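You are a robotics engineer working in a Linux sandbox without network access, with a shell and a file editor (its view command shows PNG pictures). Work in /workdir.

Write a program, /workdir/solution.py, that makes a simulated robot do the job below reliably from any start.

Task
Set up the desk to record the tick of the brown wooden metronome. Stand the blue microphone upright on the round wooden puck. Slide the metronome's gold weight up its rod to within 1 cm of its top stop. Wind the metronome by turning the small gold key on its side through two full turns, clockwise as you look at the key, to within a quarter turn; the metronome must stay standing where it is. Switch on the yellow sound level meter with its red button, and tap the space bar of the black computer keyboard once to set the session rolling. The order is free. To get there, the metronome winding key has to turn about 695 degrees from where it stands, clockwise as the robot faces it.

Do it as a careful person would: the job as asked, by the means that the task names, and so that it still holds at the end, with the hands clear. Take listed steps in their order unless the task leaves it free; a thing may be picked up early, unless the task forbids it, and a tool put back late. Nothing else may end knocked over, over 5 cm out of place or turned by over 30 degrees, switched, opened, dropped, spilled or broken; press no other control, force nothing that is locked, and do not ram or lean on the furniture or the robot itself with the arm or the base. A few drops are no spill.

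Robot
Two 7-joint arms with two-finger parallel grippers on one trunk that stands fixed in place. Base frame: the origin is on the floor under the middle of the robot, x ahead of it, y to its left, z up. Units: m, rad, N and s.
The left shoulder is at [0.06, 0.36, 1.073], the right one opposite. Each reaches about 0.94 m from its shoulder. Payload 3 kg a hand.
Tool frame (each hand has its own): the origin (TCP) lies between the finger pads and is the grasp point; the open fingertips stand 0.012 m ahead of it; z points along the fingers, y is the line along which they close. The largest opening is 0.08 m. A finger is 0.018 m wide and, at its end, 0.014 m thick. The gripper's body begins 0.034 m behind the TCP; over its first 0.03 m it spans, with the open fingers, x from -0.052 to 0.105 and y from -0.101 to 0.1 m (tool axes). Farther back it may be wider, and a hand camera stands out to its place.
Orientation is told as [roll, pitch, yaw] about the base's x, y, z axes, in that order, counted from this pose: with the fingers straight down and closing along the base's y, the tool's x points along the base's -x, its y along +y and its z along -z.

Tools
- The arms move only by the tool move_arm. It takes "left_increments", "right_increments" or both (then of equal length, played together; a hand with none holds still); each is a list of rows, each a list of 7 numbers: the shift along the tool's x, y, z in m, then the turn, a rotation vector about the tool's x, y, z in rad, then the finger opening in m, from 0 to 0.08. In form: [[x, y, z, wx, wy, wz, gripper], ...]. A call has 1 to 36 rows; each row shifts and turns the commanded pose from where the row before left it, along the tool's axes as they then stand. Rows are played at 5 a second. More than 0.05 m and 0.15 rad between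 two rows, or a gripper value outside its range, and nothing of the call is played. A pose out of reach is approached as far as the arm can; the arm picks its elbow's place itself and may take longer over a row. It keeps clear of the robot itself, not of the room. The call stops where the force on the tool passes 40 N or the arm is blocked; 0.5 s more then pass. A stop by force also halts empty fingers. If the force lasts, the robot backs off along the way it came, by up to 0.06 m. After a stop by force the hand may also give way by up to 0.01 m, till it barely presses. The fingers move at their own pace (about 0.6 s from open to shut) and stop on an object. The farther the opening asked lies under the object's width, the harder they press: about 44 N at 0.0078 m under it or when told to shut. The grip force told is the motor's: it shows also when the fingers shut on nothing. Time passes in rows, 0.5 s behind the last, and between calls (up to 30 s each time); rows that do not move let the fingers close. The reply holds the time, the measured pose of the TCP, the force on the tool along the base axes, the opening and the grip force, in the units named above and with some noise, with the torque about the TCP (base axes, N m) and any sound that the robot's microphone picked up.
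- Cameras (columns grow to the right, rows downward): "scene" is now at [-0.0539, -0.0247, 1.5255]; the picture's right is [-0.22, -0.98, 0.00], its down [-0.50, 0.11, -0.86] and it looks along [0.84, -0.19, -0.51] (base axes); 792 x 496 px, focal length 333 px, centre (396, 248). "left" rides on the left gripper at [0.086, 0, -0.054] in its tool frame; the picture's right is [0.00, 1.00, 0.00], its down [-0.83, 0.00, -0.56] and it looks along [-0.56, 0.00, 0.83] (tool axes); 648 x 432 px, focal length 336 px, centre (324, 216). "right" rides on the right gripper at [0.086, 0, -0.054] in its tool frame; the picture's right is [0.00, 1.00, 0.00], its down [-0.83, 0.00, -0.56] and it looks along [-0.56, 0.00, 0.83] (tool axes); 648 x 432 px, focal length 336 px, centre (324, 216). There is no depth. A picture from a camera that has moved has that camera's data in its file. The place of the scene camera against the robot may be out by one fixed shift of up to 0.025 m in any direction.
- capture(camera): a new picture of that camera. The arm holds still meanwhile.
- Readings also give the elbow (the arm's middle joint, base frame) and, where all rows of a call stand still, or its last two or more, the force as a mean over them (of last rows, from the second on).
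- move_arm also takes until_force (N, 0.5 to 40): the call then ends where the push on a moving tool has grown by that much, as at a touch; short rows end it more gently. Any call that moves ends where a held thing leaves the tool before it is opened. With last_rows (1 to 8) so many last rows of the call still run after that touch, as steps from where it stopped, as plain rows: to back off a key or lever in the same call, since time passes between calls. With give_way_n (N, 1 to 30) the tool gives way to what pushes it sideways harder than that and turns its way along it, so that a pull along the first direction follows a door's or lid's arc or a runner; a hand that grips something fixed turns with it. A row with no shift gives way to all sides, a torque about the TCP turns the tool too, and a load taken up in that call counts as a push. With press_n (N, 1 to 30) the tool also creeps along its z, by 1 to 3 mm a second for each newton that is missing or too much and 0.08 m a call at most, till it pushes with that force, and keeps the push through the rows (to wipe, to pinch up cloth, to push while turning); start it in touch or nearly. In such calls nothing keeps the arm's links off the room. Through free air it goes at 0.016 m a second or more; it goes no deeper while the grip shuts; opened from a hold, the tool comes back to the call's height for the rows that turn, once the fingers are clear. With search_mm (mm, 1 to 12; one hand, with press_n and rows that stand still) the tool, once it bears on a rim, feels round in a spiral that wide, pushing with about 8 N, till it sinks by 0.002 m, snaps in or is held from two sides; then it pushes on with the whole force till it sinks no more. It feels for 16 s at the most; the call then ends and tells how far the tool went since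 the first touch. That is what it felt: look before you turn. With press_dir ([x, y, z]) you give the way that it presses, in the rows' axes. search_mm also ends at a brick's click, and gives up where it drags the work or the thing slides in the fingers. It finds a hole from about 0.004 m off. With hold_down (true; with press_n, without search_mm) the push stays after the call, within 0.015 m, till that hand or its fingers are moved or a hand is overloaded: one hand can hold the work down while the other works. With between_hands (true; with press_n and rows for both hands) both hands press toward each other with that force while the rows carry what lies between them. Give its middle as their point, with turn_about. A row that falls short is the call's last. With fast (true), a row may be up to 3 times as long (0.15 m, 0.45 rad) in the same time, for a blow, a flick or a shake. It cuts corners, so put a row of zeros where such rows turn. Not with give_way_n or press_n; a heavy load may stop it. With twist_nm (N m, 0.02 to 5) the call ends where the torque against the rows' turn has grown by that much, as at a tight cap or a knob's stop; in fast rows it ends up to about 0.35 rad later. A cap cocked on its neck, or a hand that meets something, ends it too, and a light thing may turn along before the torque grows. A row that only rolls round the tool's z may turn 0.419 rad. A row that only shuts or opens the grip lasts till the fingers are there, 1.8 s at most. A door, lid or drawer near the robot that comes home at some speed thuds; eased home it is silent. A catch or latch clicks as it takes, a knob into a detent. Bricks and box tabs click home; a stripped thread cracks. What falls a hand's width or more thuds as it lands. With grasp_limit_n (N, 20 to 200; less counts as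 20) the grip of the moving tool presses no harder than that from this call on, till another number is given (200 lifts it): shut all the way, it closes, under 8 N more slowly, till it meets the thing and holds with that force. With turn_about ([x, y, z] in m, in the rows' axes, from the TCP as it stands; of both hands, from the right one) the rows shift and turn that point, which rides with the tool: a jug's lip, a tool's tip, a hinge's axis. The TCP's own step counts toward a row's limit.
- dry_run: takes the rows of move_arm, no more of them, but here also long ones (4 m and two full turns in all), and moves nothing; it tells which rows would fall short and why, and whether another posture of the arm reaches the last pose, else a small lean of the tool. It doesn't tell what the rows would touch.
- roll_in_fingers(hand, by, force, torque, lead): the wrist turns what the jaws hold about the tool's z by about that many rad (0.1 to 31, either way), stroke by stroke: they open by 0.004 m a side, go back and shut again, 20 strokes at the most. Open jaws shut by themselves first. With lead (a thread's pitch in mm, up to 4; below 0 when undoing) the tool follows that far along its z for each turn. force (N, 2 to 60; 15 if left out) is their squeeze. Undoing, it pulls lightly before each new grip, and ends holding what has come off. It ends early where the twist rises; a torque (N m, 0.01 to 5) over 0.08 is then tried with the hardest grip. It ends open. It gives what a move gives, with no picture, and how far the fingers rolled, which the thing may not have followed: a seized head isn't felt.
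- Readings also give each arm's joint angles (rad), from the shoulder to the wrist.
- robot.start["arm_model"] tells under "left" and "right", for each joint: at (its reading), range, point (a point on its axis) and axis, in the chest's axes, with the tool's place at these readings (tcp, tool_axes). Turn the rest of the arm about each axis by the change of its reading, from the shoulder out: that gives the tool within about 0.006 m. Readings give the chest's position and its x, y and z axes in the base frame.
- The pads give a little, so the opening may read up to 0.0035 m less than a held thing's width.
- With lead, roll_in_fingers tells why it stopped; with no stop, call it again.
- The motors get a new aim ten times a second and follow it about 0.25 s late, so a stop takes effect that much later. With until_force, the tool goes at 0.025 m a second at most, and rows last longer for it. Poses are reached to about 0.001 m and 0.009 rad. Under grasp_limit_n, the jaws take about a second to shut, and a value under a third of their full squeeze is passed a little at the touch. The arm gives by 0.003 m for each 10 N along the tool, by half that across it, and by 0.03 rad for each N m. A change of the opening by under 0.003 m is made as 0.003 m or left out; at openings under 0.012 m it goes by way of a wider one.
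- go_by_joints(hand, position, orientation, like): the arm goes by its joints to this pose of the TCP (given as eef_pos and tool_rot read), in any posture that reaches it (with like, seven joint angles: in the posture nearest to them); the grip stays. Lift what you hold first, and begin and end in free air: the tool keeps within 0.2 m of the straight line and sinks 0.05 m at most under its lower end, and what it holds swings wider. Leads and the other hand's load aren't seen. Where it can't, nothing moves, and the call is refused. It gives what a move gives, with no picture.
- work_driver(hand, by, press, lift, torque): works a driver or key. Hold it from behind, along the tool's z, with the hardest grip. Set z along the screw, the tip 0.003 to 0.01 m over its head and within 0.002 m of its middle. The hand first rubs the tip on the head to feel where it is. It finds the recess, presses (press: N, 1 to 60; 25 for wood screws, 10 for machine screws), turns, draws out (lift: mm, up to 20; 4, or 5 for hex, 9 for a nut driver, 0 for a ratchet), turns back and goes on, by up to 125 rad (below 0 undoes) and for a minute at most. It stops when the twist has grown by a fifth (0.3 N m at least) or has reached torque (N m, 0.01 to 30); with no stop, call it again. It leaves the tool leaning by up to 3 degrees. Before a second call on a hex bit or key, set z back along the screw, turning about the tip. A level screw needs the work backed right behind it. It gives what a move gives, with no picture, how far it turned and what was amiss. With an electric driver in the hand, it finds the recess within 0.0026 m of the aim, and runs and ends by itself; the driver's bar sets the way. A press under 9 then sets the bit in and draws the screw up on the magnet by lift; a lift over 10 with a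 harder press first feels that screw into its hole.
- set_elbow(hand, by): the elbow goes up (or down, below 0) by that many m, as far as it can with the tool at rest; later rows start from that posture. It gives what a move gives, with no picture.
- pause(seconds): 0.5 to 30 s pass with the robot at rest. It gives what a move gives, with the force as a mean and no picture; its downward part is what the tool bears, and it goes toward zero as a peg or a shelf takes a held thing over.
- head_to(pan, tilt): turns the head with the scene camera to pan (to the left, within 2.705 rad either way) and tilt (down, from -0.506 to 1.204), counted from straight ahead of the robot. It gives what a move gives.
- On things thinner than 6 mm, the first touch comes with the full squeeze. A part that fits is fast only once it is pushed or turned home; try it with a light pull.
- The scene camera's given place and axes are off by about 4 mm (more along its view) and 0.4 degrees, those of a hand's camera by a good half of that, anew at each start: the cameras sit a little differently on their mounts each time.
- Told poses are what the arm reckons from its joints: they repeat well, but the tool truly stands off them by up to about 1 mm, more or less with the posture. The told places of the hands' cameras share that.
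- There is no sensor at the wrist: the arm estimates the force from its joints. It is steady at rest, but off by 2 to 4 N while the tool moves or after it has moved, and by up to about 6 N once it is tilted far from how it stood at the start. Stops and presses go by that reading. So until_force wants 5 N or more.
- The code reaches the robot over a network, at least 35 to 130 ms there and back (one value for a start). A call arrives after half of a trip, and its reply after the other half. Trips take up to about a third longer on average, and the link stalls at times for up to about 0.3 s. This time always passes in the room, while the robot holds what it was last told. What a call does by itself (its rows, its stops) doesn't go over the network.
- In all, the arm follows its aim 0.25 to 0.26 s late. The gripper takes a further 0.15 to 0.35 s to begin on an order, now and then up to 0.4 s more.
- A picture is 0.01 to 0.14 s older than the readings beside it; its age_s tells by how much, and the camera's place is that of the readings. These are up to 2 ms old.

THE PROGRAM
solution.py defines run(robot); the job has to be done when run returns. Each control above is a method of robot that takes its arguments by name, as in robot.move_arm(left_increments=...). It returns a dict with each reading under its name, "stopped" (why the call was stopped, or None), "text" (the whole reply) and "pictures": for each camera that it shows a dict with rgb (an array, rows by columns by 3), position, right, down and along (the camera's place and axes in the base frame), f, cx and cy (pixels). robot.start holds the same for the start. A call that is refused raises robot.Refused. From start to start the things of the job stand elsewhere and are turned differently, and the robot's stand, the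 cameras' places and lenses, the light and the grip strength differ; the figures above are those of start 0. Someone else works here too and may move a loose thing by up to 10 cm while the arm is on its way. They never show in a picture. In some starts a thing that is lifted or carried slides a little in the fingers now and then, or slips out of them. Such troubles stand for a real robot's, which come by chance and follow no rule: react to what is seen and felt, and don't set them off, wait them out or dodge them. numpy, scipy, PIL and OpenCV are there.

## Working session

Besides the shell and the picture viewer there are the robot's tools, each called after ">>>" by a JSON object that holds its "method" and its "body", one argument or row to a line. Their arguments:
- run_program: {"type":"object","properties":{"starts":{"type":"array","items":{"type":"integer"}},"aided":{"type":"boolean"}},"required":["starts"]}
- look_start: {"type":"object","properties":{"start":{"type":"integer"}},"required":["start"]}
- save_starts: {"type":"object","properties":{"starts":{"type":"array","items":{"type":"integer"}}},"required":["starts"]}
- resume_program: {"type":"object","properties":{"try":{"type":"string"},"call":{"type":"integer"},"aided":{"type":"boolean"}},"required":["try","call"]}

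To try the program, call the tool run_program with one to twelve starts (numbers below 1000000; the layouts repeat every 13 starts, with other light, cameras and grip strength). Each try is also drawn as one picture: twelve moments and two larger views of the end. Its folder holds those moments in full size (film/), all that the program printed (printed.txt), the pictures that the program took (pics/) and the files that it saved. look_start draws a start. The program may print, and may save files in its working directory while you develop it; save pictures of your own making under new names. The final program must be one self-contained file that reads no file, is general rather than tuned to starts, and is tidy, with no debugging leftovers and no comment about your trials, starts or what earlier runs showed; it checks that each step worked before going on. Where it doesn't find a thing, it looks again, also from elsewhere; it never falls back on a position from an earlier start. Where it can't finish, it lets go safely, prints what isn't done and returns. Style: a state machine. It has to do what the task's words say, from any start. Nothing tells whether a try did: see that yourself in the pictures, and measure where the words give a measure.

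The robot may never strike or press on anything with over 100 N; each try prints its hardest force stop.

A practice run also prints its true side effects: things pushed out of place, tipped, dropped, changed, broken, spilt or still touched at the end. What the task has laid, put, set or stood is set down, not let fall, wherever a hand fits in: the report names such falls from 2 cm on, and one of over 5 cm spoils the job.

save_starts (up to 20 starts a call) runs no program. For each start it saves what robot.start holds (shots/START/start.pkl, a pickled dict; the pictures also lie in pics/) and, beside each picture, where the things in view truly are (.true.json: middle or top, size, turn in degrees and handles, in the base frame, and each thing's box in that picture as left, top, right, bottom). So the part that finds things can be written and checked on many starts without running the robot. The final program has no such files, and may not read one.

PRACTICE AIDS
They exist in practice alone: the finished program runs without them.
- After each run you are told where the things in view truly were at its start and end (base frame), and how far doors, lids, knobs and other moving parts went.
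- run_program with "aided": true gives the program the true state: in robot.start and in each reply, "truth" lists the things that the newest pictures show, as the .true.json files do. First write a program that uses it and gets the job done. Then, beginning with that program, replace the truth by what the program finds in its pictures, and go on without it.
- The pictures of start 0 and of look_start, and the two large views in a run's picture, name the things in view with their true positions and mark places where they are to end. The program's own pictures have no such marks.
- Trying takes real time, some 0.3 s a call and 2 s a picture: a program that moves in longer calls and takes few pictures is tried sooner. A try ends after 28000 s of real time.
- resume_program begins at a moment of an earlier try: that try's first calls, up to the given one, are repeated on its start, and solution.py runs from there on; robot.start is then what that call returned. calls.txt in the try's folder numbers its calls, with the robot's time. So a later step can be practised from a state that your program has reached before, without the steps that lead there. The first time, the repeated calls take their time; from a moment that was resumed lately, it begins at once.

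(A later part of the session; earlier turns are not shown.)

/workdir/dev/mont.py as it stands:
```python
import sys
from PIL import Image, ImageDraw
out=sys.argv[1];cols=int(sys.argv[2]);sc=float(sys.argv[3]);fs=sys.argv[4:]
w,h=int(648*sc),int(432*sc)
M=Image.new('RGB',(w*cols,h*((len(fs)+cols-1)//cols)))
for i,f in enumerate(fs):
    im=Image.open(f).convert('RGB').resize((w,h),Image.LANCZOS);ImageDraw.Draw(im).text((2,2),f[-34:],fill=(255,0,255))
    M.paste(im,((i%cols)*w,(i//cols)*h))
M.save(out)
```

>>> {"method": "run_program", "body": {
  "starts": [2,3,4,5,6,7,8,9,10,11],
  "aided": true
}}

```text
start 2: the program ran to its end; ended at 35 s after 30 calls; force stops 0; side effects: none; picture: runs/006_start2/film.png
truly, at the start (base frame, m): ribbon microphone middle [0.74, 0.408, 0.835], turned 83.0 degrees; record rest puck middle [0.87, 0.08, 0.77], turned -90.0 degrees; metronome weight middle [0.75, -0.23, 0.902], slid to 0.04 (shut 0.0, open 0.075); metronome winding key middle [0.679, -0.28, 0.79], turned to 25.0 degrees (shut 0.0, open 360.0); level meter power button middle [0.882, -0.09, 0.791], slid to -0.0 (shut 0.0, open 0.003); space bar middle [0.688, 0.18, 0.784], slid to -0.0 (shut 0.0, open 0.004); v key middle [0.707, 0.201, 0.784], slid to -0.0 (shut 0.0, open 0.004); b key middle [0.706, 0.183, 0.784], slid to -0.0 (shut 0.0, open 0.004); alt key middle [0.689, 0.251, 0.784], slid to -0.0 (shut 0.0, open 0.004); c key middle [0.707, 0.22, 0.784], slid to -0.0 (shut 0.0, open 0.004); n key middle [0.706, 0.164, 0.784], slid to -0.0 (shut 0.0, open 0.004); x key middle [0.707, 0.239, 0.784], slid to -0.0 (shut 0.0, open 0.004); m key middle [0.706, 0.145, 0.784], slid to -0.0 (shut 0.0, open 0.004); g key middle [0.725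, 0.192, 0.784], slid to -0.0 (shut 0.0, open 0.004); f key middle [0.725, 0.21, 0.784], slid to -0.0 (shut 0.0, open 0.004); h key middle [0.725, 0.173, 0.784], slid to -0.0 (shut 0.0, open 0.004)
truly, at the end (base frame, m): ribbon microphone middle [0.835, 0.167, 0.836], turned 65.0 degrees; record rest puck middle [0.87, 0.08, 0.77], turned -90.0 degrees; metronome weight middle [0.75, -0.23, 0.902], slid to 0.04 (shut 0.0, open 0.075); metronome winding key middle [0.679, -0.28, 0.79], turned to 25.0 degrees (shut 0.0, open 360.0); level meter power button middle [0.882, -0.09, 0.791], slid to -0.0 (shut 0.0, open 0.003); space bar middle [0.688, 0.18, 0.784], slid to -0.0 (shut 0.0, open 0.004); b key middle [0.706, 0.183, 0.784], slid to -0.0 (shut 0.0, open 0.004); v key middle [0.707, 0.201, 0.784], slid to -0.0 (shut 0.0, open 0.004); n key middle [0.706, 0.164, 0.784], slid to -0.0 (shut 0.0, open 0.004); g key middle [0.725, 0.192, 0.784], slid to -0.0 (shut 0.0, open 0.004); h key middle [0.725, 0.173, 0.784], slid to -0.0 (shut 0.0, open 0.004); c key middle [0.707, 0.22, 0.784], slid to -0.0 (shut 0.0, open 0.004); f key middle [0.725, 0.21, 0.784], slid to -0.0 (shut 0.0, open 0.004); m key middle [0.706, 0.145, 0.784], slid to -0.0 (shut 0.0, open 0.004); j key middle [0.725, 0.154, 0.784], slid to -0.0 (shut 0.0, open 0.004); y key middle [0.744, 0.177, 0.784], slid to -0.0 (shut 0.0, open 0.004)
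truly, parts that move: metronome weight slides from 0 (shut) to 75 (open) mm: 40 at the start, 40 to 40 on the way, 40 at the end; metronome winding key turns from 0 (shut) to 360 (open) degrees: 25 at the start, 25 to 25 on the way, 25 at the end; level meter power button slides from 0 (shut) to 3 (open) mm: -0 at the start, -0 to -0 on the way, -0 at the end; space bar slides from 0 (shut) to 4 (open) mm: -0 at the start, -0 to -0 on the way, -0 at the end; v key slides from 0 (shut) to 4 (open) mm: -0 at the start, -0 to -0 on the way, -0 at the end; b key slides from 0 (shut) to 4 (open) mm: -0 at the start, -0 to -0 on the way, -0 at the end; alt key slides from 0 (shut) to 4 (open) mm: -0 at the start, -0 to -0 on the way, -0 at the end; c key slides from 0 (shut) to 4 (open) mm: -0 at the start, -0 to -0 on the way, -0 at the end

start 3: the program ran to its end; ended at 38 s after 30 calls; force stops 0; side effects: none; picture: runs/006_start3/film.png
truly, at the start (base frame, m): ribbon microphone middle [0.893, 0.325, 0.835], turned 82.0 degrees; record rest puck middle [0.87, 0.08, 0.77], turned -90.0 degrees; metronome weight middle [0.75, -0.23, 0.902], slid to 0.04 (shut 0.0, open 0.075); metronome winding key middle [0.679, -0.28, 0.79], turned to 25.0 degrees (shut 0.0, open 360.0); level meter power button middle [0.882, -0.09, 0.791], slid to -0.0 (shut 0.0, open 0.003); space bar middle [0.688, 0.18, 0.784], slid to -0.0 (shut 0.0, open 0.004); pop filter middle [0.619, 0.753, 1.114], turned to 0.0 degrees (shut 0.0, open 50.0); left shield wing middle [0.591, 0.955, 1.044], turned to 0.0 degrees (shut 0.0, open 45.0); metronome rod middle [0.75, -0.23, 0.877], turned to 0.0 degrees (shut 0.0, open 22.0); metronome middle [0.75, -0.269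, 0.86], turned 180.0 degrees; piano volume knob middle [0.348, 0.851, 0.741], turned to 135.0 degrees (shut 0.0, open 270.0)
truly, at the end (base frame, m): ribbon microphone middle [0.869, 0.079, 0.855], turned 65.0 degrees; record rest puck middle [0.87, 0.08, 0.77], turned -90.0 degrees; metronome weight middle [0.75, -0.23, 0.902], slid to 0.04 (shut 0.0, open 0.075); metronome winding key middle [0.679, -0.28, 0.79], turned to 25.0 degrees (shut 0.0, open 360.0); level meter power button middle [0.882, -0.09, 0.791], slid to -0.0 (shut 0.0, open 0.003); space bar middle [0.688, 0.18, 0.784], slid to -0.0 (shut 0.0, open 0.004); semicolon key middle [0.724, 0.098, 0.784], slid to -0.0 (shut 0.0, open 0.004); p key middle [0.743, 0.102, 0.784], slid to -0.0 (shut 0.0, open 0.004); l key middle [0.724, 0.117, 0.784], slid to -0.0 (shut 0.0, open 0.004); quote key middle [0.724, 0.079, 0.784], slid to -0.0 (shut 0.0, open 0.004); open bracket key middle [0.742, 0.084, 0.784], slid to -0.0 (shut 0.0, open 0.004); period key middle [0.705, 0.108, 0.784], slid to -0.0 (shut 0.0, open 0.004); slash key middle [0.705, 0.089, 0.784], slid to -0.0 (shut 0.0, open 0.004); o key middle [0.743, 0.121, 0.784], slid to -0.0 (shut 0.0, open 0.004); comma key middle [0.706, 0.126, 0.784], slid to -0.0 (shut 0.0, open 0.004); minus key middle [0.761, 0.093, 0.784], slid to -0.0 (shut 0.0, open 0.004)
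truly, parts that move: metronome weight slides from 0 (shut) to 75 (open) mm: 40 at the start, 40 to 40 on the way, 40 at the end; metronome winding key turns from 0 (shut) to 360 (open) degrees: 25 at the start, 25 to 25 on the way, 25 at the end; level meter power button slides from 0 (shut) to 3 (open) mm: -0 at the start, -0 to -0 on the way, -0 at the end; space bar slides from 0 (shut) to 4 (open) mm: -0 at the start, -0 to -0 on the way, -0 at the end; pop filter turns from 0 (shut) to 50 (open) degrees: 0 at the start, 0 to 0 on the way, 0 at the end; left shield wing turns from 0 (shut) to 45 (open) degrees: 0 at the start, 0 to 0 on the way, 0 at the end; metronome rod turns from 0 (shut) to 22 (open) degrees: 0 at the start, 0 to 0 on the way, 0 at the end; piano volume knob turns from 0 (shut) to 270 (open) degrees: 135 at the start, 135 to 135 on the way, 135 at the end

start 4: the program ran to its end; ended at 37 s after 30 calls; force stops 0; side effects: none; picture: runs/006_start4/film.png
truly, at the start (base frame, m): ribbon microphone middle [0.793, 0.218, 0.835], turned -168.0 degrees; record rest puck middle [0.77, 0.08, 0.77], turned -90.0 degrees; metronome weight middle [0.65, -0.23, 0.902], slid to 0.04 (shut 0.0, open 0.075); metronome winding key middle [0.579, -0.28, 0.79], turned to 25.0 degrees (shut 0.0, open 360.0); level meter power button middle [0.782, -0.09, 0.791], slid to -0.0 (shut 0.0, open 0.003); space bar middle [0.588, 0.18, 0.784], slid to -0.0 (shut 0.0, open 0.004); metronome rod middle [0.65, -0.23, 0.877], turned to 0.0 degrees (shut 0.0, open 22.0); eight key middle [0.662, 0.149, 0.784], slid to -0.0 (shut 0.0, open 0.004); nine key middle [0.662, 0.13, 0.784], slid to -0.0 (shut 0.0, open 0.004); f seven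 key middle [0.687, 0.139, 0.784], slid to -0.0 (shut 0.0, open 0.004); f six key middle [0.687, 0.158, 0.784], slid to -0.0 (shut 0.0, open 0.004); seven key middle [0.662, 0.168, 0.784], slid to -0.0 (shut 0.0, open 0.004); f eight key middle [0.686, 0.121, 0.784], slid to -0.0 (shut 0.0, open 0.004); i key middle [0.643, 0.14, 0.784], slid to -0.0 (shut 0.0, open 0.004); u key middle [0.643, 0.159, 0.784], slid to -0.0 (shut 0.0, open 0.004); zero key middle [0.662, 0.112, 0.784], slid to -0.0 (shut 0.0, open 0.004)
truly, at the end (base frame, m): ribbon microphone middle [0.769, 0.081, 0.855], turned -179.0 degrees; record rest puck middle [0.77, 0.08, 0.77], turned -90.0 degrees; metronome weight middle [0.65, -0.23, 0.902], slid to 0.04 (shut 0.0, open 0.075); metronome winding key middle [0.579, -0.28, 0.79], turned to 25.0 degrees (shut 0.0, open 360.0); level meter power button middle [0.782, -0.09, 0.791], slid to -0.0 (shut 0.0, open 0.003); space bar middle [0.588, 0.18, 0.784], slid to -0.0 (shut 0.0, open 0.004); semicolon key middle [0.624, 0.098, 0.784], slid to -0.0 (shut 0.0, open 0.004); p key middle [0.643, 0.102, 0.784], slid to -0.0 (shut 0.0, open 0.004); l key middle [0.624, 0.117, 0.784], slid to -0.0 (shut 0.0, open 0.004); open bracket key middle [0.642, 0.084, 0.784], slid to -0.0 (shut 0.0, open 0.004); quote key middle [0.624, 0.079, 0.784], slid to -0.0 (shut 0.0, open 0.004); period key middle [0.605, 0.108, 0.784], slid to -0.0 (shut 0.0, open 0.004); o key middle [0.643, 0.121, 0.784], slid to -0.0 (shut 0.0, open 0.004); slash key middle [0.605, 0.089, 0.784], slid to -0.0 (shut 0.0, open 0.004); minus key middle [0.661, 0.093, 0.784], slid to -0.0 (shut 0.0, open 0.004); comma key middle [0.606, 0.126, 0.784], slid to -0.0 (shut 0.0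, open 0.004)
truly, parts that move: metronome weight slides from 0 (shut) to 75 (open) mm: 40 at the start, 40 to 40 on the way, 40 at the end; metronome winding key turns from 0 (shut) to 360 (open) degrees: 25 at the start, 25 to 25 on the way, 25 at the end; level meter power button slides from 0 (shut) to 3 (open) mm: -0 at the start, -0 to -0 on the way, -0 at the end; space bar slides from 0 (shut) to 4 (open) mm: -0 at the start, -0 to -0 on the way, -0 at the end; metronome rod turns from 0 (shut) to 22 (open) degrees: 0 at the start, 0 to 0 on the way, 0 at the end; eight key slides from 0 (shut) to 4 (open) mm: -0 at the start, -0 to -0 on the way, -0 at the end; nine key slides from 0 (shut) to 4 (open) mm: -0 at the start, -0 to -0 on the way, -0 at the end; f seven key slides from 0 (shut) to 4 (open) mm: -0 at the start, -0 to -0 on the way, -0 at the end

start 5: the program ran to its end; ended at 34 s after 30 calls; force stops 0; side effects: none; picture: runs/006_start5/film.png
truly, at the start (base frame, m): ribbon microphone middle [0.771, 0.17, 0.835], turned -4.0 degrees; record rest puck middle [0.783, 0.032, 0.77], turned 92.0 degrees; metronome weight middle [0.65, -0.23, 0.902], slid to 0.04 (shut 0.0, open 0.075); metronome winding key middle [0.579, -0.28, 0.79], turned to 25.0 degrees (shut 0.0, open 360.0); level meter power button middle [0.782, -0.09, 0.791], slid to -0.0 (shut 0.0, open 0.003); space bar middle [0.588, 0.18, 0.784], slid to -0.0 (shut 0.0, open 0.004); metronome rod middle [0.65, -0.23, 0.877], turned to 0.0 degrees (shut 0.0, open 22.0); k key middle [0.624, 0.135, 0.784], slid to -0.0 (shut 0.0, open 0.004); i key middle [0.643, 0.14, 0.784], slid to -0.0 (shut 0.0, open 0.004); j key middle [0.625, 0.154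, 0.784], slid to -0.0 (shut 0.0, open 0.004); o key middle [0.643, 0.121, 0.784], slid to -0.0 (shut 0.0, open 0.004); l key middle [0.624, 0.117, 0.784], slid to -0.0 (shut 0.0, open 0.004); u key middle [0.643, 0.159, 0.784], slid to -0.0 (shut 0.0, open 0.004); m key middle [0.606, 0.145, 0.784], slid to -0.0 (shut 0.0, open 0.004); comma key middle [0.606, 0.126, 0.784], slid to -0.0 (shut 0.0, open 0.004); nine key middle [0.662, 0.13, 0.784], slid to -0.0 (shut 0.0, open 0.004)
truly, at the end (base frame, m): ribbon microphone middle [0.784, 0.03, 0.855], turned -17.0 degrees; record rest puck middle [0.783, 0.032, 0.77], turned 92.0 degrees; metronome weight middle [0.65, -0.23, 0.902], slid to 0.04 (shut 0.0, open 0.075); metronome winding key middle [0.579, -0.28, 0.79], turned to 25.0 degrees (shut 0.0, open 360.0); level meter power button middle [0.782, -0.09, 0.791], slid to -0.0 (shut 0.0, open 0.003); space bar middle [0.588, 0.18, 0.784], slid to -0.0 (shut 0.0, open 0.004); close bracket key middle [0.642, 0.065, 0.784], slid to -0.0 (shut 0.0, open 0.004); backslash key middle [0.642, 0.042, 0.784], slid to -0.0 (shut 0.0, open 0.004); enter key middle [0.623, 0.049, 0.784], slid to -0.0 (shut 0.0, open 0.004); backspace key middle [0.661, 0.046, 0.784], slid to -0.0 (shut 0.0, open 0.004); equals key middle [0.661, 0.074, 0.784], slid to -0.0 (shut 0.0, open 0.004); open bracket key middle [0.642, 0.084, 0.784], slid to -0.0 (shut 0.0, open 0.004); quote key middle [0.624, 0.079, 0.784], slid to -0.0 (shut 0.0, open 0.004); right shift key middle [0.605, 0.054, 0.784], slid to -0.0 (shut 0.0, open 0.004); delete key middle [0.641, 0.014, 0.784], slid to -0.0 (shut 0.0, open 0.004); minus key middle [0.661, 0.093, 0.784], slid to -0.0 (shut 0.0, open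 0.004)
truly, parts that move: metronome weight slides from 0 (shut) to 75 (open) mm: 40 at the start, 40 to 40 on the way, 40 at the end; metronome winding key turns from 0 (shut) to 360 (open) degrees: 25 at the start, 25 to 25 on the way, 25 at the end; level meter power button slides from 0 (shut) to 3 (open) mm: -0 at the start, -0 to -0 on the way, -0 at the end; space bar slides from 0 (shut) to 4 (open) mm: -0 at the start, -0 to -0 on the way, -0 at the end; metronome rod turns from 0 (shut) to 22 (open) degrees: 0 at the start, 0 to 0 on the way, 0 at the end; k key slides from 0 (shut) to 4 (open) mm: -0 at the start, -0 to -0 on the way, -0 at the end; i key slides from 0 (shut) to 4 (open) mm: -0 at the start, -0 to -0 on the way, -0 at the end; j key slides from 0 (shut) to 4 (open) mm: -0 at the start, -0 to -0 on the way, -0 at the end

start 6: the program ran to its end; ended at 33 s after 30 calls; force stops 0; side effects: none; picture: runs/006_start6/film.png
truly, at the start (base frame, m): ribbon microphone middle [0.781, 0.218, 0.835], turned -123.0 degrees; record rest puck middle [0.77, 0.08, 0.77], turned -90.0 degrees; metronome weight middle [0.65, -0.23, 0.902], slid to 0.04 (shut 0.0, open 0.075); metronome winding key middle [0.579, -0.28, 0.79], turned to 25.0 degrees (shut 0.0, open 360.0); level meter power button middle [0.782, -0.09, 0.791], slid to -0.0 (shut 0.0, open 0.003); space bar middle [0.588, 0.18, 0.784], slid to -0.0 (shut 0.0, open 0.004); metronome rod middle [0.65, -0.23, 0.877], turned to 0.0 degrees (shut 0.0, open 22.0); metronome middle [0.65, -0.269, 0.86], turned 180.0 degrees; h key middle [0.625, 0.173, 0.784], slid to -0.0 (shut 0.0, open 0.004); j key middle [0.625, 0.154, 0.784], slid to -0.0 (shut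 0.0, open 0.004); u key middle [0.643, 0.159, 0.784], slid to -0.0 (shut 0.0, open 0.004); n key middle [0.606, 0.164, 0.784], slid to -0.0 (shut 0.0, open 0.004); y key middle [0.644, 0.177, 0.784], slid to -0.0 (shut 0.0, open 0.004); b key middle [0.606, 0.183, 0.784], slid to -0.0 (shut 0.0, open 0.004); g key middle [0.625, 0.192, 0.784], slid to -0.0 (shut 0.0, open 0.004); m key middle [0.606, 0.145, 0.784], slid to -0.0 (shut 0.0, open 0.004)
truly, at the end (base frame, m): ribbon microphone middle [0.769, 0.08, 0.855], turned -133.0 degrees; record rest puck middle [0.77, 0.08, 0.77], turned -90.0 degrees; metronome weight middle [0.65, -0.23, 0.902], slid to 0.04 (shut 0.0, open 0.075); metronome winding key middle [0.579, -0.28, 0.79], turned to 25.0 degrees (shut 0.0, open 360.0); level meter power button middle [0.782, -0.09, 0.791], slid to -0.0 (shut 0.0, open 0.003); space bar middle [0.588, 0.18, 0.784], slid to -0.0 (shut 0.0, open 0.004); semicolon key middle [0.624, 0.098, 0.784], slid to -0.0 (shut 0.0, open 0.004); p key middle [0.643, 0.103, 0.784], slid to -0.0 (shut 0.0, open 0.004); l key middle [0.624, 0.117, 0.784], slid to -0.0 (shut 0.0, open 0.004); quote key middle [0.624, 0.079, 0.784], slid to -0.0 (shut 0.0, open 0.004); open bracket key middle [0.642, 0.084, 0.784], slid to -0.0 (shut 0.0, open 0.004); period key middle [0.605, 0.108, 0.784], slid to -0.0 (shut 0.0, open 0.004); o key middle [0.643, 0.121, 0.784], slid to -0.0 (shut 0.0, open 0.004); slash key middle [0.605, 0.089, 0.784], slid to -0.0 (shut 0.0, open 0.004); minus key middle [0.661, 0.093, 0.784], slid to -0.0 (shut 0.0, open 0.004); comma key middle [0.606, 0.126, 0.784], slid to -0.0 (shut 0.0, open 0.004)
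truly, parts that move: metronome weight slides from 0 (shut) to 75 (open) mm: 40 at the start, 40 to 40 on the way, 40 at the end; metronome winding key turns from 0 (shut) to 360 (open) degrees: 25 at the start, 25 to 25 on the way, 25 at the end; level meter power button slides from 0 (shut) to 3 (open) mm: -0 at the start, -0 to -0 on the way, -0 at the end; space bar slides from 0 (shut) to 4 (open) mm: -0 at the start, -0 to -0 on the way, -0 at the end; metronome rod turns from 0 (shut) to 22 (open) degrees: 0 at the start, 0 to 0 on the way, 0 at the end; h key slides from 0 (shut) to 4 (open) mm: -0 at the start, -0 to -0 on the way, -0 at the end; j key slides from 0 (shut) to 4 (open) mm: -0 at the start, -0 to -0 on the way, -0 at the end; u key slides from 0 (shut) to 4 (open) mm: -0 at the start, -0 to -0 on the way, -0 at the end

start 7: the program ran to its end; ended at 34 s after 30 calls; force stops 0; side effects: none; picture: runs/006_start7/film.png
truly, at the start (base frame, m): ribbon microphone middle [0.79, 0.388, 0.835], turned 78.0 degrees; record rest puck middle [0.77, 0.08, 0.77], turned -90.0 degrees; metronome weight middle [0.65, -0.23, 0.902], slid to 0.04 (shut 0.0, open 0.075); metronome winding key middle [0.579, -0.28, 0.79], turned to 25.0 degrees (shut 0.0, open 360.0); level meter power button middle [0.782, -0.09, 0.791], slid to -0.0 (shut 0.0, open 0.003); space bar middle [0.588, 0.18, 0.784], slid to -0.0 (shut 0.0, open 0.004); metronome rod middle [0.65, -0.23, 0.877], turned to 0.0 degrees (shut 0.0, open 22.0); six key middle [0.663, 0.186, 0.784], slid to -0.0 (shut 0.0, open 0.004); seven key middle [0.662, 0.168, 0.784], slid to -0.0 (shut 0.0, open 0.004); five key middle [0.663, 0.205, 0.784], slid to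 -0.0 (shut 0.0, open 0.004); y key middle [0.644, 0.177, 0.784], slid to -0.0 (shut 0.0, open 0.004); t key middle [0.644, 0.196, 0.784], slid to -0.0 (shut 0.0, open 0.004); f five key middle [0.687, 0.177, 0.784], slid to -0.0 (shut 0.0, open 0.004); f four key middle [0.688, 0.205, 0.784], slid to -0.0 (shut 0.0, open 0.004); u key middle [0.643, 0.159, 0.784], slid to -0.0 (shut 0.0, open 0.004); f six key middle [0.687, 0.158, 0.784], slid to -0.0 (shut 0.0, open 0.004)
truly, at the end (base frame, m): ribbon microphone middle [0.769, 0.079, 0.856], turned 54.0 degrees; record rest puck middle [0.77, 0.08, 0.77], turned -90.0 degrees; metronome weight middle [0.65, -0.23, 0.902], slid to 0.04 (shut 0.0, open 0.075); metronome winding key middle [0.579, -0.28, 0.79], turned to 25.0 degrees (shut 0.0, open 360.0); level meter power button middle [0.782, -0.09, 0.791], slid to -0.0 (shut 0.0, open 0.003); space bar middle [0.588, 0.18, 0.784], slid to -0.0 (shut 0.0, open 0.004); semicolon key middle [0.624, 0.098, 0.784], slid to -0.0 (shut 0.0, open 0.004); p key middle [0.643, 0.102, 0.784], slid to -0.0 (shut 0.0, open 0.004); l key middle [0.624, 0.117, 0.784], slid to -0.0 (shut 0.0, open 0.004); quote key middle [0.624, 0.079, 0.784], slid to -0.0 (shut 0.0, open 0.004); open bracket key middle [0.642, 0.084, 0.784], slid to -0.0 (shut 0.0, open 0.004); period key middle [0.605, 0.108, 0.784], slid to -0.0 (shut 0.0, open 0.004); slash key middle [0.605, 0.089, 0.784], slid to -0.0 (shut 0.0, open 0.004); o key middle [0.643, 0.121, 0.784], slid to -0.0 (shut 0.0, open 0.004); comma key middle [0.606, 0.126, 0.784], slid to -0.0 (shut 0.0, open 0.004); minus key middle [0.661, 0.093, 0.784], slid to -0.0 (shut 0.0, open 0.004)
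truly, parts that move: metronome weight slides from 0 (shut) to 75 (open) mm: 40 at the start, 40 to 40 on the way, 40 at the end; metronome winding key turns from 0 (shut) to 360 (open) degrees: 25 at the start, 25 to 25 on the way, 25 at the end; level meter power button slides from 0 (shut) to 3 (open) mm: -0 at the start, -0 to -0 on the way, -0 at the end; space bar slides from 0 (shut) to 4 (open) mm: -0 at the start, -0 to -0 on the way, -0 at the end; metronome rod turns from 0 (shut) to 22 (open) degrees: 0 at the start, 0 to 0 on the way, 0 at the end; six key slides from 0 (shut) to 4 (open) mm: -0 at the start, -0 to -0 on the way, -0 at the end; seven key slides from 0 (shut) to 4 (open) mm: -0 at the start, -0 to -0 on the way, -0 at the end; five key slides from 0 (shut) to 4 (open) mm: -0 at the start, -0 to -0 on the way, -0 at the end

start 8: the program ran to its end; ended at 37 s after 30 calls; force stops 0; side effects: none; picture: runs/006_start8/film.png
truly, at the start (base frame, m): ribbon microphone middle [0.628, 0.367, 0.835], turned -175.0 degrees; record rest puck middle [0.77, 0.08, 0.77], turned -90.0 degrees; metronome weight middle [0.65, -0.23, 0.902], slid to 0.04 (shut 0.0, open 0.075); metronome winding key middle [0.579, -0.28, 0.79], turned to 25.0 degrees (shut 0.0, open 360.0); level meter power button middle [0.782, -0.09, 0.791], slid to -0.0 (shut 0.0, open 0.003); space bar middle [0.588, 0.18, 0.784], slid to -0.0 (shut 0.0, open 0.004); metronome rod middle [0.65, -0.23, 0.877], turned to 0.0 degrees (shut 0.0, open 22.0); h key middle [0.625, 0.173, 0.784], slid to -0.0 (shut 0.0, open 0.004); y key middle [0.644, 0.177, 0.784], slid to -0.0 (shut 0.0, open 0.004); u key middle [0.643, 0.159, 0.784], slid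 to -0.0 (shut 0.0, open 0.004); j key middle [0.625, 0.154, 0.784], slid to -0.0 (shut 0.0, open 0.004); g key middle [0.625, 0.192, 0.784], slid to -0.0 (shut 0.0, open 0.004); n key middle [0.606, 0.164, 0.784], slid to -0.0 (shut 0.0, open 0.004); b key middle [0.606, 0.183, 0.784], slid to -0.0 (shut 0.0, open 0.004); t key middle [0.644, 0.196, 0.784], slid to -0.0 (shut 0.0, open 0.004); i key middle [0.643, 0.14, 0.784], slid to -0.0 (shut 0.0, open 0.004)
truly, at the end (base frame, m): ribbon microphone middle [0.77, 0.079, 0.855], turned 163.0 degrees; record rest puck middle [0.77, 0.08, 0.77], turned -90.0 degrees; metronome weight middle [0.65, -0.23, 0.902], slid to 0.04 (shut 0.0, open 0.075); metronome winding key middle [0.579, -0.28, 0.79], turned to 25.0 degrees (shut 0.0, open 360.0); level meter power button middle [0.782, -0.09, 0.791], slid to -0.0 (shut 0.0, open 0.003); space bar middle [0.588, 0.18, 0.784], slid to -0.0 (shut 0.0, open 0.004); semicolon key middle [0.624, 0.098, 0.784], slid to -0.0 (shut 0.0, open 0.004); p key middle [0.643, 0.103, 0.784], slid to -0.0 (shut 0.0, open 0.004); l key middle [0.624, 0.117, 0.784], slid to -0.0 (shut 0.0, open 0.004); quote key middle [0.624, 0.079, 0.784], slid to -0.0 (shut 0.0, open 0.004); open bracket key middle [0.642, 0.084, 0.784], slid to -0.0 (shut 0.0, open 0.004); period key middle [0.605, 0.108, 0.784], slid to -0.0 (shut 0.0, open 0.004); slash key middle [0.605, 0.089, 0.784], slid to -0.0 (shut 0.0, open 0.004); o key middle [0.643, 0.121, 0.784], slid to -0.0 (shut 0.0, open 0.004); comma key middle [0.606, 0.126, 0.784], slid to -0.0 (shut 0.0, open 0.004); k key middle [0.624, 0.136, 0.784], slid to -0.0 (shut 0.0, open 0.004)
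truly, parts that move: metronome weight slides from 0 (shut) to 75 (open) mm: 40 at the start, 40 to 40 on the way, 40 at the end; metronome winding key turns from 0 (shut) to 360 (open) degrees: 25 at the start, 25 to 25 on the way, 25 at the end; level meter power button slides from 0 (shut) to 3 (open) mm: -0 at the start, -0 to -0 on the way, -0 at the end; space bar slides from 0 (shut) to 4 (open) mm: -0 at the start, -0 to -0 on the way, -0 at the end; metronome rod turns from 0 (shut) to 22 (open) degrees: 0 at the start, 0 to 0 on the way, 0 at the end; h key slides from 0 (shut) to 4 (open) mm: -0 at the start, -0 to -0 on the way, -0 at the end; y key slides from 0 (shut) to 4 (open) mm: -0 at the start, -0 to -0 on the way, -0 at the end; u key slides from 0 (shut) to 4 (open) mm: -0 at the start, -0 to -0 on the way, -0 at the end

start 9: the program ran to its end; ended at 34 s after 30 calls; force stops 0; side effects: mic tipped; picture: runs/006_start9/film.png
truly, at the start (base frame, m): ribbon microphone middle [0.8, 0.211, 0.835], turned -93.0 degrees; record rest puck middle [0.82, 0.03, 0.77], turned -90.0 degrees; metronome weight middle [0.7, -0.28, 0.902], slid to 0.04 (shut 0.0, open 0.075); metronome winding key middle [0.629, -0.33, 0.79], turned to 25.0 degrees (shut 0.0, open 360.0); level meter power button middle [0.832, -0.14, 0.791], slid to -0.0 (shut 0.0, open 0.003); space bar middle [0.638, 0.13, 0.784], slid to -0.0 (shut 0.0, open 0.004); alt key middle [0.639, 0.201, 0.784], slid to -0.0 (shut 0.0, open 0.004); b key middle [0.656, 0.133, 0.784], slid to -0.0 (shut 0.0, open 0.004); v key middle [0.657, 0.151, 0.784], slid to -0.0 (shut 0.0, open 0.004); n key middle [0.656, 0.114, 0.784], slid to -0.0 (shut 0.0, open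 0.004); c key middle [0.657, 0.17, 0.784], slid to -0.0 (shut 0.0, open 0.004); right alt key middle [0.637, 0.06, 0.784], slid to -0.0 (shut 0.0, open 0.004); m key middle [0.656, 0.095, 0.784], slid to -0.0 (shut 0.0, open 0.004); x key middle [0.657, 0.189, 0.784], slid to -0.0 (shut 0.0, open 0.004); system key middle [0.639, 0.224, 0.784], slid to -0.0 (shut 0.0, open 0.004); comma key middle [0.656, 0.076, 0.784], slid to -0.0 (shut 0.0, open 0.004)
truly, at the end (base frame, m): ribbon microphone middle [0.847, 0.212, 0.781], turned -23.0 degrees; record rest puck middle [0.82, 0.03, 0.77], turned -90.0 degrees; metronome weight middle [0.7, -0.28, 0.902], slid to 0.04 (shut 0.0, open 0.075); metronome winding key middle [0.629, -0.33, 0.79], turned to 25.0 degrees (shut 0.0, open 360.0); level meter power button middle [0.832, -0.14, 0.791], slid to -0.0 (shut 0.0, open 0.003); space bar middle [0.637, 0.13, 0.784], slid to -0.0 (shut 0.0, open 0.004); h key middle [0.675, 0.123, 0.784], slid to -0.0 (shut 0.0, open 0.004); j key middle [0.674, 0.104, 0.784], slid to -0.0 (shut 0.0, open 0.004); n key middle [0.656, 0.114, 0.784], slid to -0.0 (shut 0.0, open 0.004); b key middle [0.656, 0.132, 0.784], slid to -0.0 (shut 0.0, open 0.004); m key middle [0.656, 0.095, 0.784], slid to -0.0 (shut 0.0, open 0.004); u key middle [0.693, 0.109, 0.784], slid to -0.0 (shut 0.0, open 0.004); y key middle [0.693, 0.127, 0.784], slid to -0.0 (shut 0.0, open 0.004); g key middle [0.675, 0.142, 0.784], slid to -0.0 (shut 0.0, open 0.004); k key middle [0.674, 0.086, 0.784], slid to -0.0 (shut 0.0, open 0.004); i key middle [0.693, 0.09, 0.784], slid to -0.0 (shut 0.0, open 0.004)
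truly, parts that move: metronome weight slides from 0 (shut) to 75 (open) mm: 40 at the start, 40 to 40 on the way, 40 at the end; metronome winding key turns from 0 (shut) to 360 (open) degrees: 25 at the start, 25 to 25 on the way, 25 at the end; level meter power button slides from 0 (shut) to 3 (open) mm: -0 at the start, -0 to -0 on the way, -0 at the end; space bar slides from 0 (shut) to 4 (open) mm: -0 at the start, -0 to -0 on the way, -0 at the end; alt key slides from 0 (shut) to 4 (open) mm: -0 at the start, -0 to -0 on the way, -0 at the end; b key slides from 0 (shut) to 4 (open) mm: -0 at the start, -0 to -0 on the way, -0 at the end; v key slides from 0 (shut) to 4 (open) mm: -0 at the start, -0 to -0 on the way, -0 at the end; n key slides from 0 (shut) to 4 (open) mm: -0 at the start, -0 to -0 on the way, -0 at the end

start 10: the program ran to its end; ended at 33 s after 30 calls; force stops 0; side effects: none; picture: runs/006_start10/film.png
truly, at the start (base frame, m): ribbon microphone middle [0.799, 0.213, 0.835], turned 74.0 degrees; record rest puck middle [0.77, 0.08, 0.77], turned -90.0 degrees; metronome weight middle [0.65, -0.23, 0.902], slid to 0.04 (shut 0.0, open 0.075); metronome winding key middle [0.579, -0.28, 0.79], turned to 25.0 degrees (shut 0.0, open 360.0); level meter power button middle [0.782, -0.09, 0.791], slid to -0.0 (shut 0.0, open 0.003); space bar middle [0.588, 0.18, 0.784], slid to -0.0 (shut 0.0, open 0.004); metronome rod middle [0.65, -0.23, 0.877], turned to 0.0 degrees (shut 0.0, open 22.0); e key middle [0.644, 0.233, 0.784], slid to -0.0 (shut 0.0, open 0.004); r key middle [0.644, 0.215, 0.784], slid to -0.0 (shut 0.0, open 0.004); d key middle [0.626, 0.229, 0.784], slid to -0.0 (shut 0.0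, open 0.004); f key middle [0.625, 0.21, 0.784], slid to -0.0 (shut 0.0, open 0.004); four key middle [0.663, 0.224, 0.784], slid to -0.0 (shut 0.0, open 0.004); s key middle [0.626, 0.248, 0.784], slid to -0.0 (shut 0.0, open 0.004); w key middle [0.645, 0.252, 0.784], slid to -0.0 (shut 0.0, open 0.004); three key middle [0.663, 0.243, 0.784], slid to -0.0 (shut 0.0, open 0.004); t key middle [0.644, 0.196, 0.784], slid to -0.0 (shut 0.0, open 0.004)
truly, at the end (base frame, m): ribbon microphone middle [0.771, 0.079, 0.855], turned 64.0 degrees; record rest puck middle [0.77, 0.08, 0.77], turned -90.0 degrees; metronome weight middle [0.65, -0.23, 0.902], slid to 0.04 (shut 0.0, open 0.075); metronome winding key middle [0.579, -0.28, 0.79], turned to 25.0 degrees (shut 0.0, open 360.0); level meter power button middle [0.782, -0.09, 0.791], slid to -0.0 (shut 0.0, open 0.003); space bar middle [0.588, 0.18, 0.784], slid to -0.0 (shut 0.0, open 0.004); semicolon key middle [0.624, 0.098, 0.784], slid to -0.0 (shut 0.0, open 0.004); p key middle [0.643, 0.103, 0.784], slid to -0.0 (shut 0.0, open 0.004); l key middle [0.624, 0.117, 0.784], slid to -0.0 (shut 0.0, open 0.004); quote key middle [0.624, 0.079, 0.784], slid to -0.0 (shut 0.0, open 0.004); open bracket key middle [0.642, 0.084, 0.784], slid to -0.0 (shut 0.0, open 0.004); period key middle [0.605, 0.108, 0.784], slid to -0.0 (shut 0.0, open 0.004); slash key middle [0.605, 0.089, 0.784], slid to -0.0 (shut 0.0, open 0.004); o key middle [0.643, 0.121, 0.784], slid to -0.0 (shut 0.0, open 0.004); comma key middle [0.606, 0.126, 0.784], slid to -0.0 (shut 0.0, open 0.004); k key middle [0.624, 0.136, 0.784], slid to -0.0 (shut 0.0, open 0.004)
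truly, parts that move: metronome weight slides from 0 (shut) to 75 (open) mm: 40 at the start, 40 to 40 on the way, 40 at the end; metronome winding key turns from 0 (shut) to 360 (open) degrees: 25 at the start, 25 to 25 on the way, 25 at the end; level meter power button slides from 0 (shut) to 3 (open) mm: -0 at the start, -0 to -0 on the way, -0 at the end; space bar slides from 0 (shut) to 4 (open) mm: -0 at the start, -0 to -0 on the way, -0 at the end; metronome rod turns from 0 (shut) to 22 (open) degrees: 0 at the start, 0 to 0 on the way, 0 at the end; e key slides from 0 (shut) to 4 (open) mm: -0 at the start, -0 to -0 on the way, -0 at the end; r key slides from 0 (shut) to 4 (open) mm: -0 at the start, -0 to -0 on the way, -0 at the end; d key slides from 0 (shut) to 4 (open) mm: -0 at the start, -0 to -0 on the way, -0 at the end

start 11: the program ran to its end; ended at 34 s after 30 calls; force stops 0; side effects: none; picture: runs/006_start11/film.png
truly, at the start (base frame, m): ribbon microphone middle [0.837, 0.349, 0.835], turned 13.0 degrees; record rest puck middle [0.862, 0.023, 0.77], turned 84.0 degrees; metronome weight middle [0.7, -0.28, 0.902], slid to 0.04 (shut 0.0, open 0.075); metronome winding key middle [0.629, -0.33, 0.79], turned to 25.0 degrees (shut 0.0, open 360.0); level meter power button middle [0.832, -0.14, 0.791], slid to -0.0 (shut 0.0, open 0.003); space bar middle [0.638, 0.13, 0.784], slid to -0.0 (shut 0.0, open 0.004); metronome rod middle [0.7, -0.28, 0.877], turned to 0.0 degrees (shut 0.0, open 22.0); metronome middle [0.7, -0.319, 0.86], turned 180.0 degrees; n key middle [0.656, 0.114, 0.784], slid to -0.0 (shut 0.0, open 0.004); right alt key middle [0.637, 0.06, 0.784], slid to -0.0 (shut 0.0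, open 0.004); m key middle [0.656, 0.095, 0.784], slid to -0.0 (shut 0.0, open 0.004); b key middle [0.656, 0.132, 0.784], slid to -0.0 (shut 0.0, open 0.004); comma key middle [0.656, 0.076, 0.784], slid to -0.0 (shut 0.0, open 0.004); v key middle [0.657, 0.151, 0.784], slid to -0.0 (shut 0.0, open 0.004); period key middle [0.655, 0.058, 0.784], slid to -0.0 (shut 0.0, open 0.004); j key middle [0.675, 0.104, 0.784], slid to -0.0 (shut 0.0, open 0.004)
truly, at the end (base frame, m): ribbon microphone middle [0.863, 0.024, 0.855], turned -9.0 degrees; record rest puck middle [0.862, 0.023, 0.77], turned 84.0 degrees; metronome weight middle [0.7, -0.28, 0.902], slid to 0.04 (shut 0.0, open 0.075); metronome winding key middle [0.629, -0.33, 0.79], turned to 25.0 degrees (shut 0.0, open 360.0); level meter power button middle [0.832, -0.14, 0.791], slid to -0.0 (shut 0.0, open 0.003); space bar middle [0.638, 0.13, 0.784], slid to -0.0 (shut 0.0, open 0.004); minus key middle [0.711, 0.043, 0.784], slid to -0.0 (shut 0.0, open 0.004); f nine key middle [0.736, 0.042, 0.784], slid to -0.0 (shut 0.0, open 0.004); zero key middle [0.712, 0.061, 0.784], slid to -0.0 (shut 0.0, open 0.004); equals key middle [0.711, 0.024, 0.784], slid to -0.0 (shut 0.0, open 0.004); f ten key middle [0.736, 0.024, 0.784], slid to -0.0 (shut 0.0, open 0.004); p key middle [0.693, 0.052, 0.784], slid to -0.0 (shut 0.0, open 0.004); f eight key middle [0.736, 0.07, 0.784], slid to -0.0 (shut 0.0, open 0.004); open bracket key middle [0.692, 0.034, 0.784], slid to -0.0 (shut 0.0, open 0.004); nine key middle [0.712, 0.08, 0.784], slid to -0.0 (shut 0.0, open 0.004); o key middle [0.693, 0.071, 0.784], slid to -0.0 (shut 0.0, open 0.004)
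truly, parts that move: metronome weight slides from 0 (shut) to 75 (open) mm: 40 at the start, 40 to 40 on the way, 40 at the end; metronome winding key turns from 0 (shut) to 360 (open) degrees: 25 at the start, 25 to 25 on the way, 25 at the end; level meter power button slides from 0 (shut) to 3 (open) mm: -0 at the start, -0 to -0 on the way, -0 at the end; space bar slides from 0 (shut) to 4 (open) mm: -0 at the start, -0 to -0 on the way, -0 at the end; metronome rod turns from 0 (shut) to 22 (open) degrees: 0 at the start, 0 to 0 on the way, 0 at the end; n key slides from 0 (shut) to 4 (open) mm: -0 at the start, -0 to -0 on the way, -0 at the end; right alt key slides from 0 (shut) to 4 (open) mm: -0 at the start, -0 to -0 on the way, -0 at the end; m key slides from 0 (shut) to 4 (open) mm: -0 at the start, -0 to -0 on the way, -0 at the end
```

```bash
cd /workdir; for s in 2 9; do echo == $s; grep -v puck runs/006_start$s/log.txt | sed -e "s/STOP None \[\]//" -e "s/TRUE {'name': 'ribbon microphone', 'centre': //" -e 's/, /,/g' -e 's/T \[[^]]*\] //' -e 's/ q \[[^]]*\]//' -e 's/\] \[[^]]*\] F/] F/' | cut -c1-130 | sed -n '/CAP at/,/CAP down/p' | tr '\n' '|' ; echo; done; for s in 3 4 5 6 7 8 10 11; do echo $s $(grep "microphone" runs/006_start$s/log.txt | sed -e "s/.*centre': //" -e "s/'yaw.*tilt'//" -e 's/ //g' | uniq | tr '\n' ' ') $(grep -c heard runs/006_start$s/log.txt); done;  python3 dev/mont.py v/a.png 5 0.5 $(ls runs/006_start2/pics/*left.png | tail -10) $(ls runs/006_start9/pics/*left.png | tail -10)
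```

```text
== 2
CAP at|   [0.74,0.408,0.835],'yaw': 83.0,'tilt': 0}|grip t 15.8 left [0.7405,0.4088,0.8911] F [0.5,0.7,0.6] w 0.042 50.7 | t 16.9 left [0.7406,0.4088,0.8911] F [0.4,0.8,0.6] w 0.042 51.1 |go t 18.9 left [0.74,0.4085,0.9286] F [2.7,-0.7,-3.0] w 0.042 50.6 |CAP lifted|   [0.739,0.409,0.873],'yaw': 83.0,'tilt': 0}|go t 21.4 left [0.7832,0.2999,0.9292] F [3.1,-0.2,-3.3] w 0.042 51.6 |CAP carry|   [0.782,0.3,0.874],'yaw': 75.0,'tilt': 0}|go t 23.9 left [0.8249,0.192,0.9288] F [1.0,0.1,-3.9] w 0.042 50.8 |CAP carry|   [0.824,0.192,0.873],'yaw': 67.0,'tilt': 0}|go t 25.2 left [0.8349,0.1677,0.929] F [2.7,1.1,-2.2] w 0.042 50.6 STOP None ['left hand out of reach,approached as far as the arm|CAP carry|   [0.834,0.167,0.874],'yaw': 65.0,'tilt': 0}|lower t 29.1 left [0.835,0.1675,0.8967] F [2.3,-0.4,-2.6] w 0.042 51.4 | t 30.3 left [0.8349,0.1674,0.8969] F [1.8,-0.6,-3.1] w 0.042 51.1 |CAP down|
== 9
CAP at|   [0.8,0.211,0.835],'yaw': -93.0,'tilt': 0}|grip t 15.4 left [0.8005,0.212,0.8899] F [0.4,0.5,0.3] w 0.0417 37.5 | t 16.6 left [0.8005,0.212,0.8899] F [0.4,0.6,0.3] w 0.0417 38.5 |go t 18.7 left [0.8001,0.2109,0.9298] F [0.1,1.0,-4.3] w 0.0417 37.4 |CAP lifted|   [0.8,0.211,0.875],'yaw': -93.0,'tilt': 0}|go t 20.8 left [0.8067,0.1512,0.9296] F [-0.2,0.9,-2.9] w 0.0417 37.8 |CAP carry|   [0.806,0.151,0.875],'yaw': -97.0,'tilt': 0}|go t 24.1 left [0.812,0.0923,0.9302] F [0.2,1.1,-3.4] w 0.0417 38.0 |CAP carry|   [0.812,0.092,0.876],'yaw': -101.0,'tilt': 0}|go t 25.0 left [0.8119,0.0923,0.9302] F [0.2,1.1,-3.4] w 0.0417 37.4 STOP None ['left hand out of reach,approached as far as the a|CAP carry|   [0.812,0.092,0.876],'yaw': -101.0,'tilt': 0}|lower t 28.5 left [0.812,0.092,0.9103] F [-1.0,0.9,-1.7] w 0.0417 37.5 STOP stopped in row 14 (left hand): the force on the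 tool c| t 29.7 left [0.8122,0.092,0.9103] F [-0.8,0.8,-2.6] w 0.0417 38.3 |CAP down|
3 [0.893,0.325,0.835],:0} [0.892,0.325,0.873],:0} [0.884,0.244,0.874],:1} [0.878,0.163,0.874],:0} [0.869,0.08,0.873],:0} [0.869,0.079,0.856],:0} [0.869,0.079,0.855],:0} 0
4 [0.793,0.218,0.835],:0} [0.793,0.219,0.875],:0} [0.785,0.173,0.874],:0} [0.778,0.128,0.875],:0} [0.77,0.08,0.875],:0} [0.77,0.08,0.856],:0} [0.769,0.081,0.855],:0} 0
5 [0.771,0.17,0.835],:0} [0.772,0.17,0.873],:0} [0.775,0.124,0.873],:0} [0.78,0.079,0.873],:0} [0.784,0.031,0.873],:1} [0.784,0.03,0.856],:1} [0.784,0.03,0.855],:0} 0
6 [0.781,0.218,0.835],:0} [0.781,0.219,0.873],:0} [0.777,0.173,0.873],:0} [0.774,0.127,0.873],:0} [0.77,0.08,0.873],:0} [0.769,0.08,0.856],:1} [0.769,0.08,0.855],:0} 0
7 [0.79,0.388,0.835],:0} [0.936,0.487,0.806],:90} [0.79,0.387,0.874],:0} [0.936,0.487,0.806],:90} [0.783,0.286,0.875],:0} [0.777,0.184,0.874],:0} [0.769,0.08,0.875],:0} [0.77,0.08,0.856],:1} [0.769,0.079,0.856],:0} 0
8 [0.628,0.367,0.835],:0} [0.628,0.367,0.871],:0} [0.675,0.272,0.872],:0} [0.721,0.178,0.871],:0} [0.769,0.08,0.872],:0} [0.77,0.08,0.856],:0} [0.77,0.079,0.855],:0} 0
10 [0.799,0.213,0.835],:0} [0.799,0.213,0.873],:0} [0.79,0.169,0.873],:0} [0.78,0.124,0.873],:0} [0.77,0.08,0.873],:0} [0.77,0.08,0.856],:0} [0.771,0.079,0.855],:0} 0
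11 [0.837,0.349,0.835],:0} [0.986,0.437,0.806],:90} [0.836,0.35,0.875],:0} [0.986,0.437,0.806],:90} [0.845,0.242,0.874],:0} [0.853,0.135,0.874],:0} [0.862,0.025,0.874],:0} [0.862,0.024,0.856],:0} [0.863,0.024,0.855],:0} 0
```

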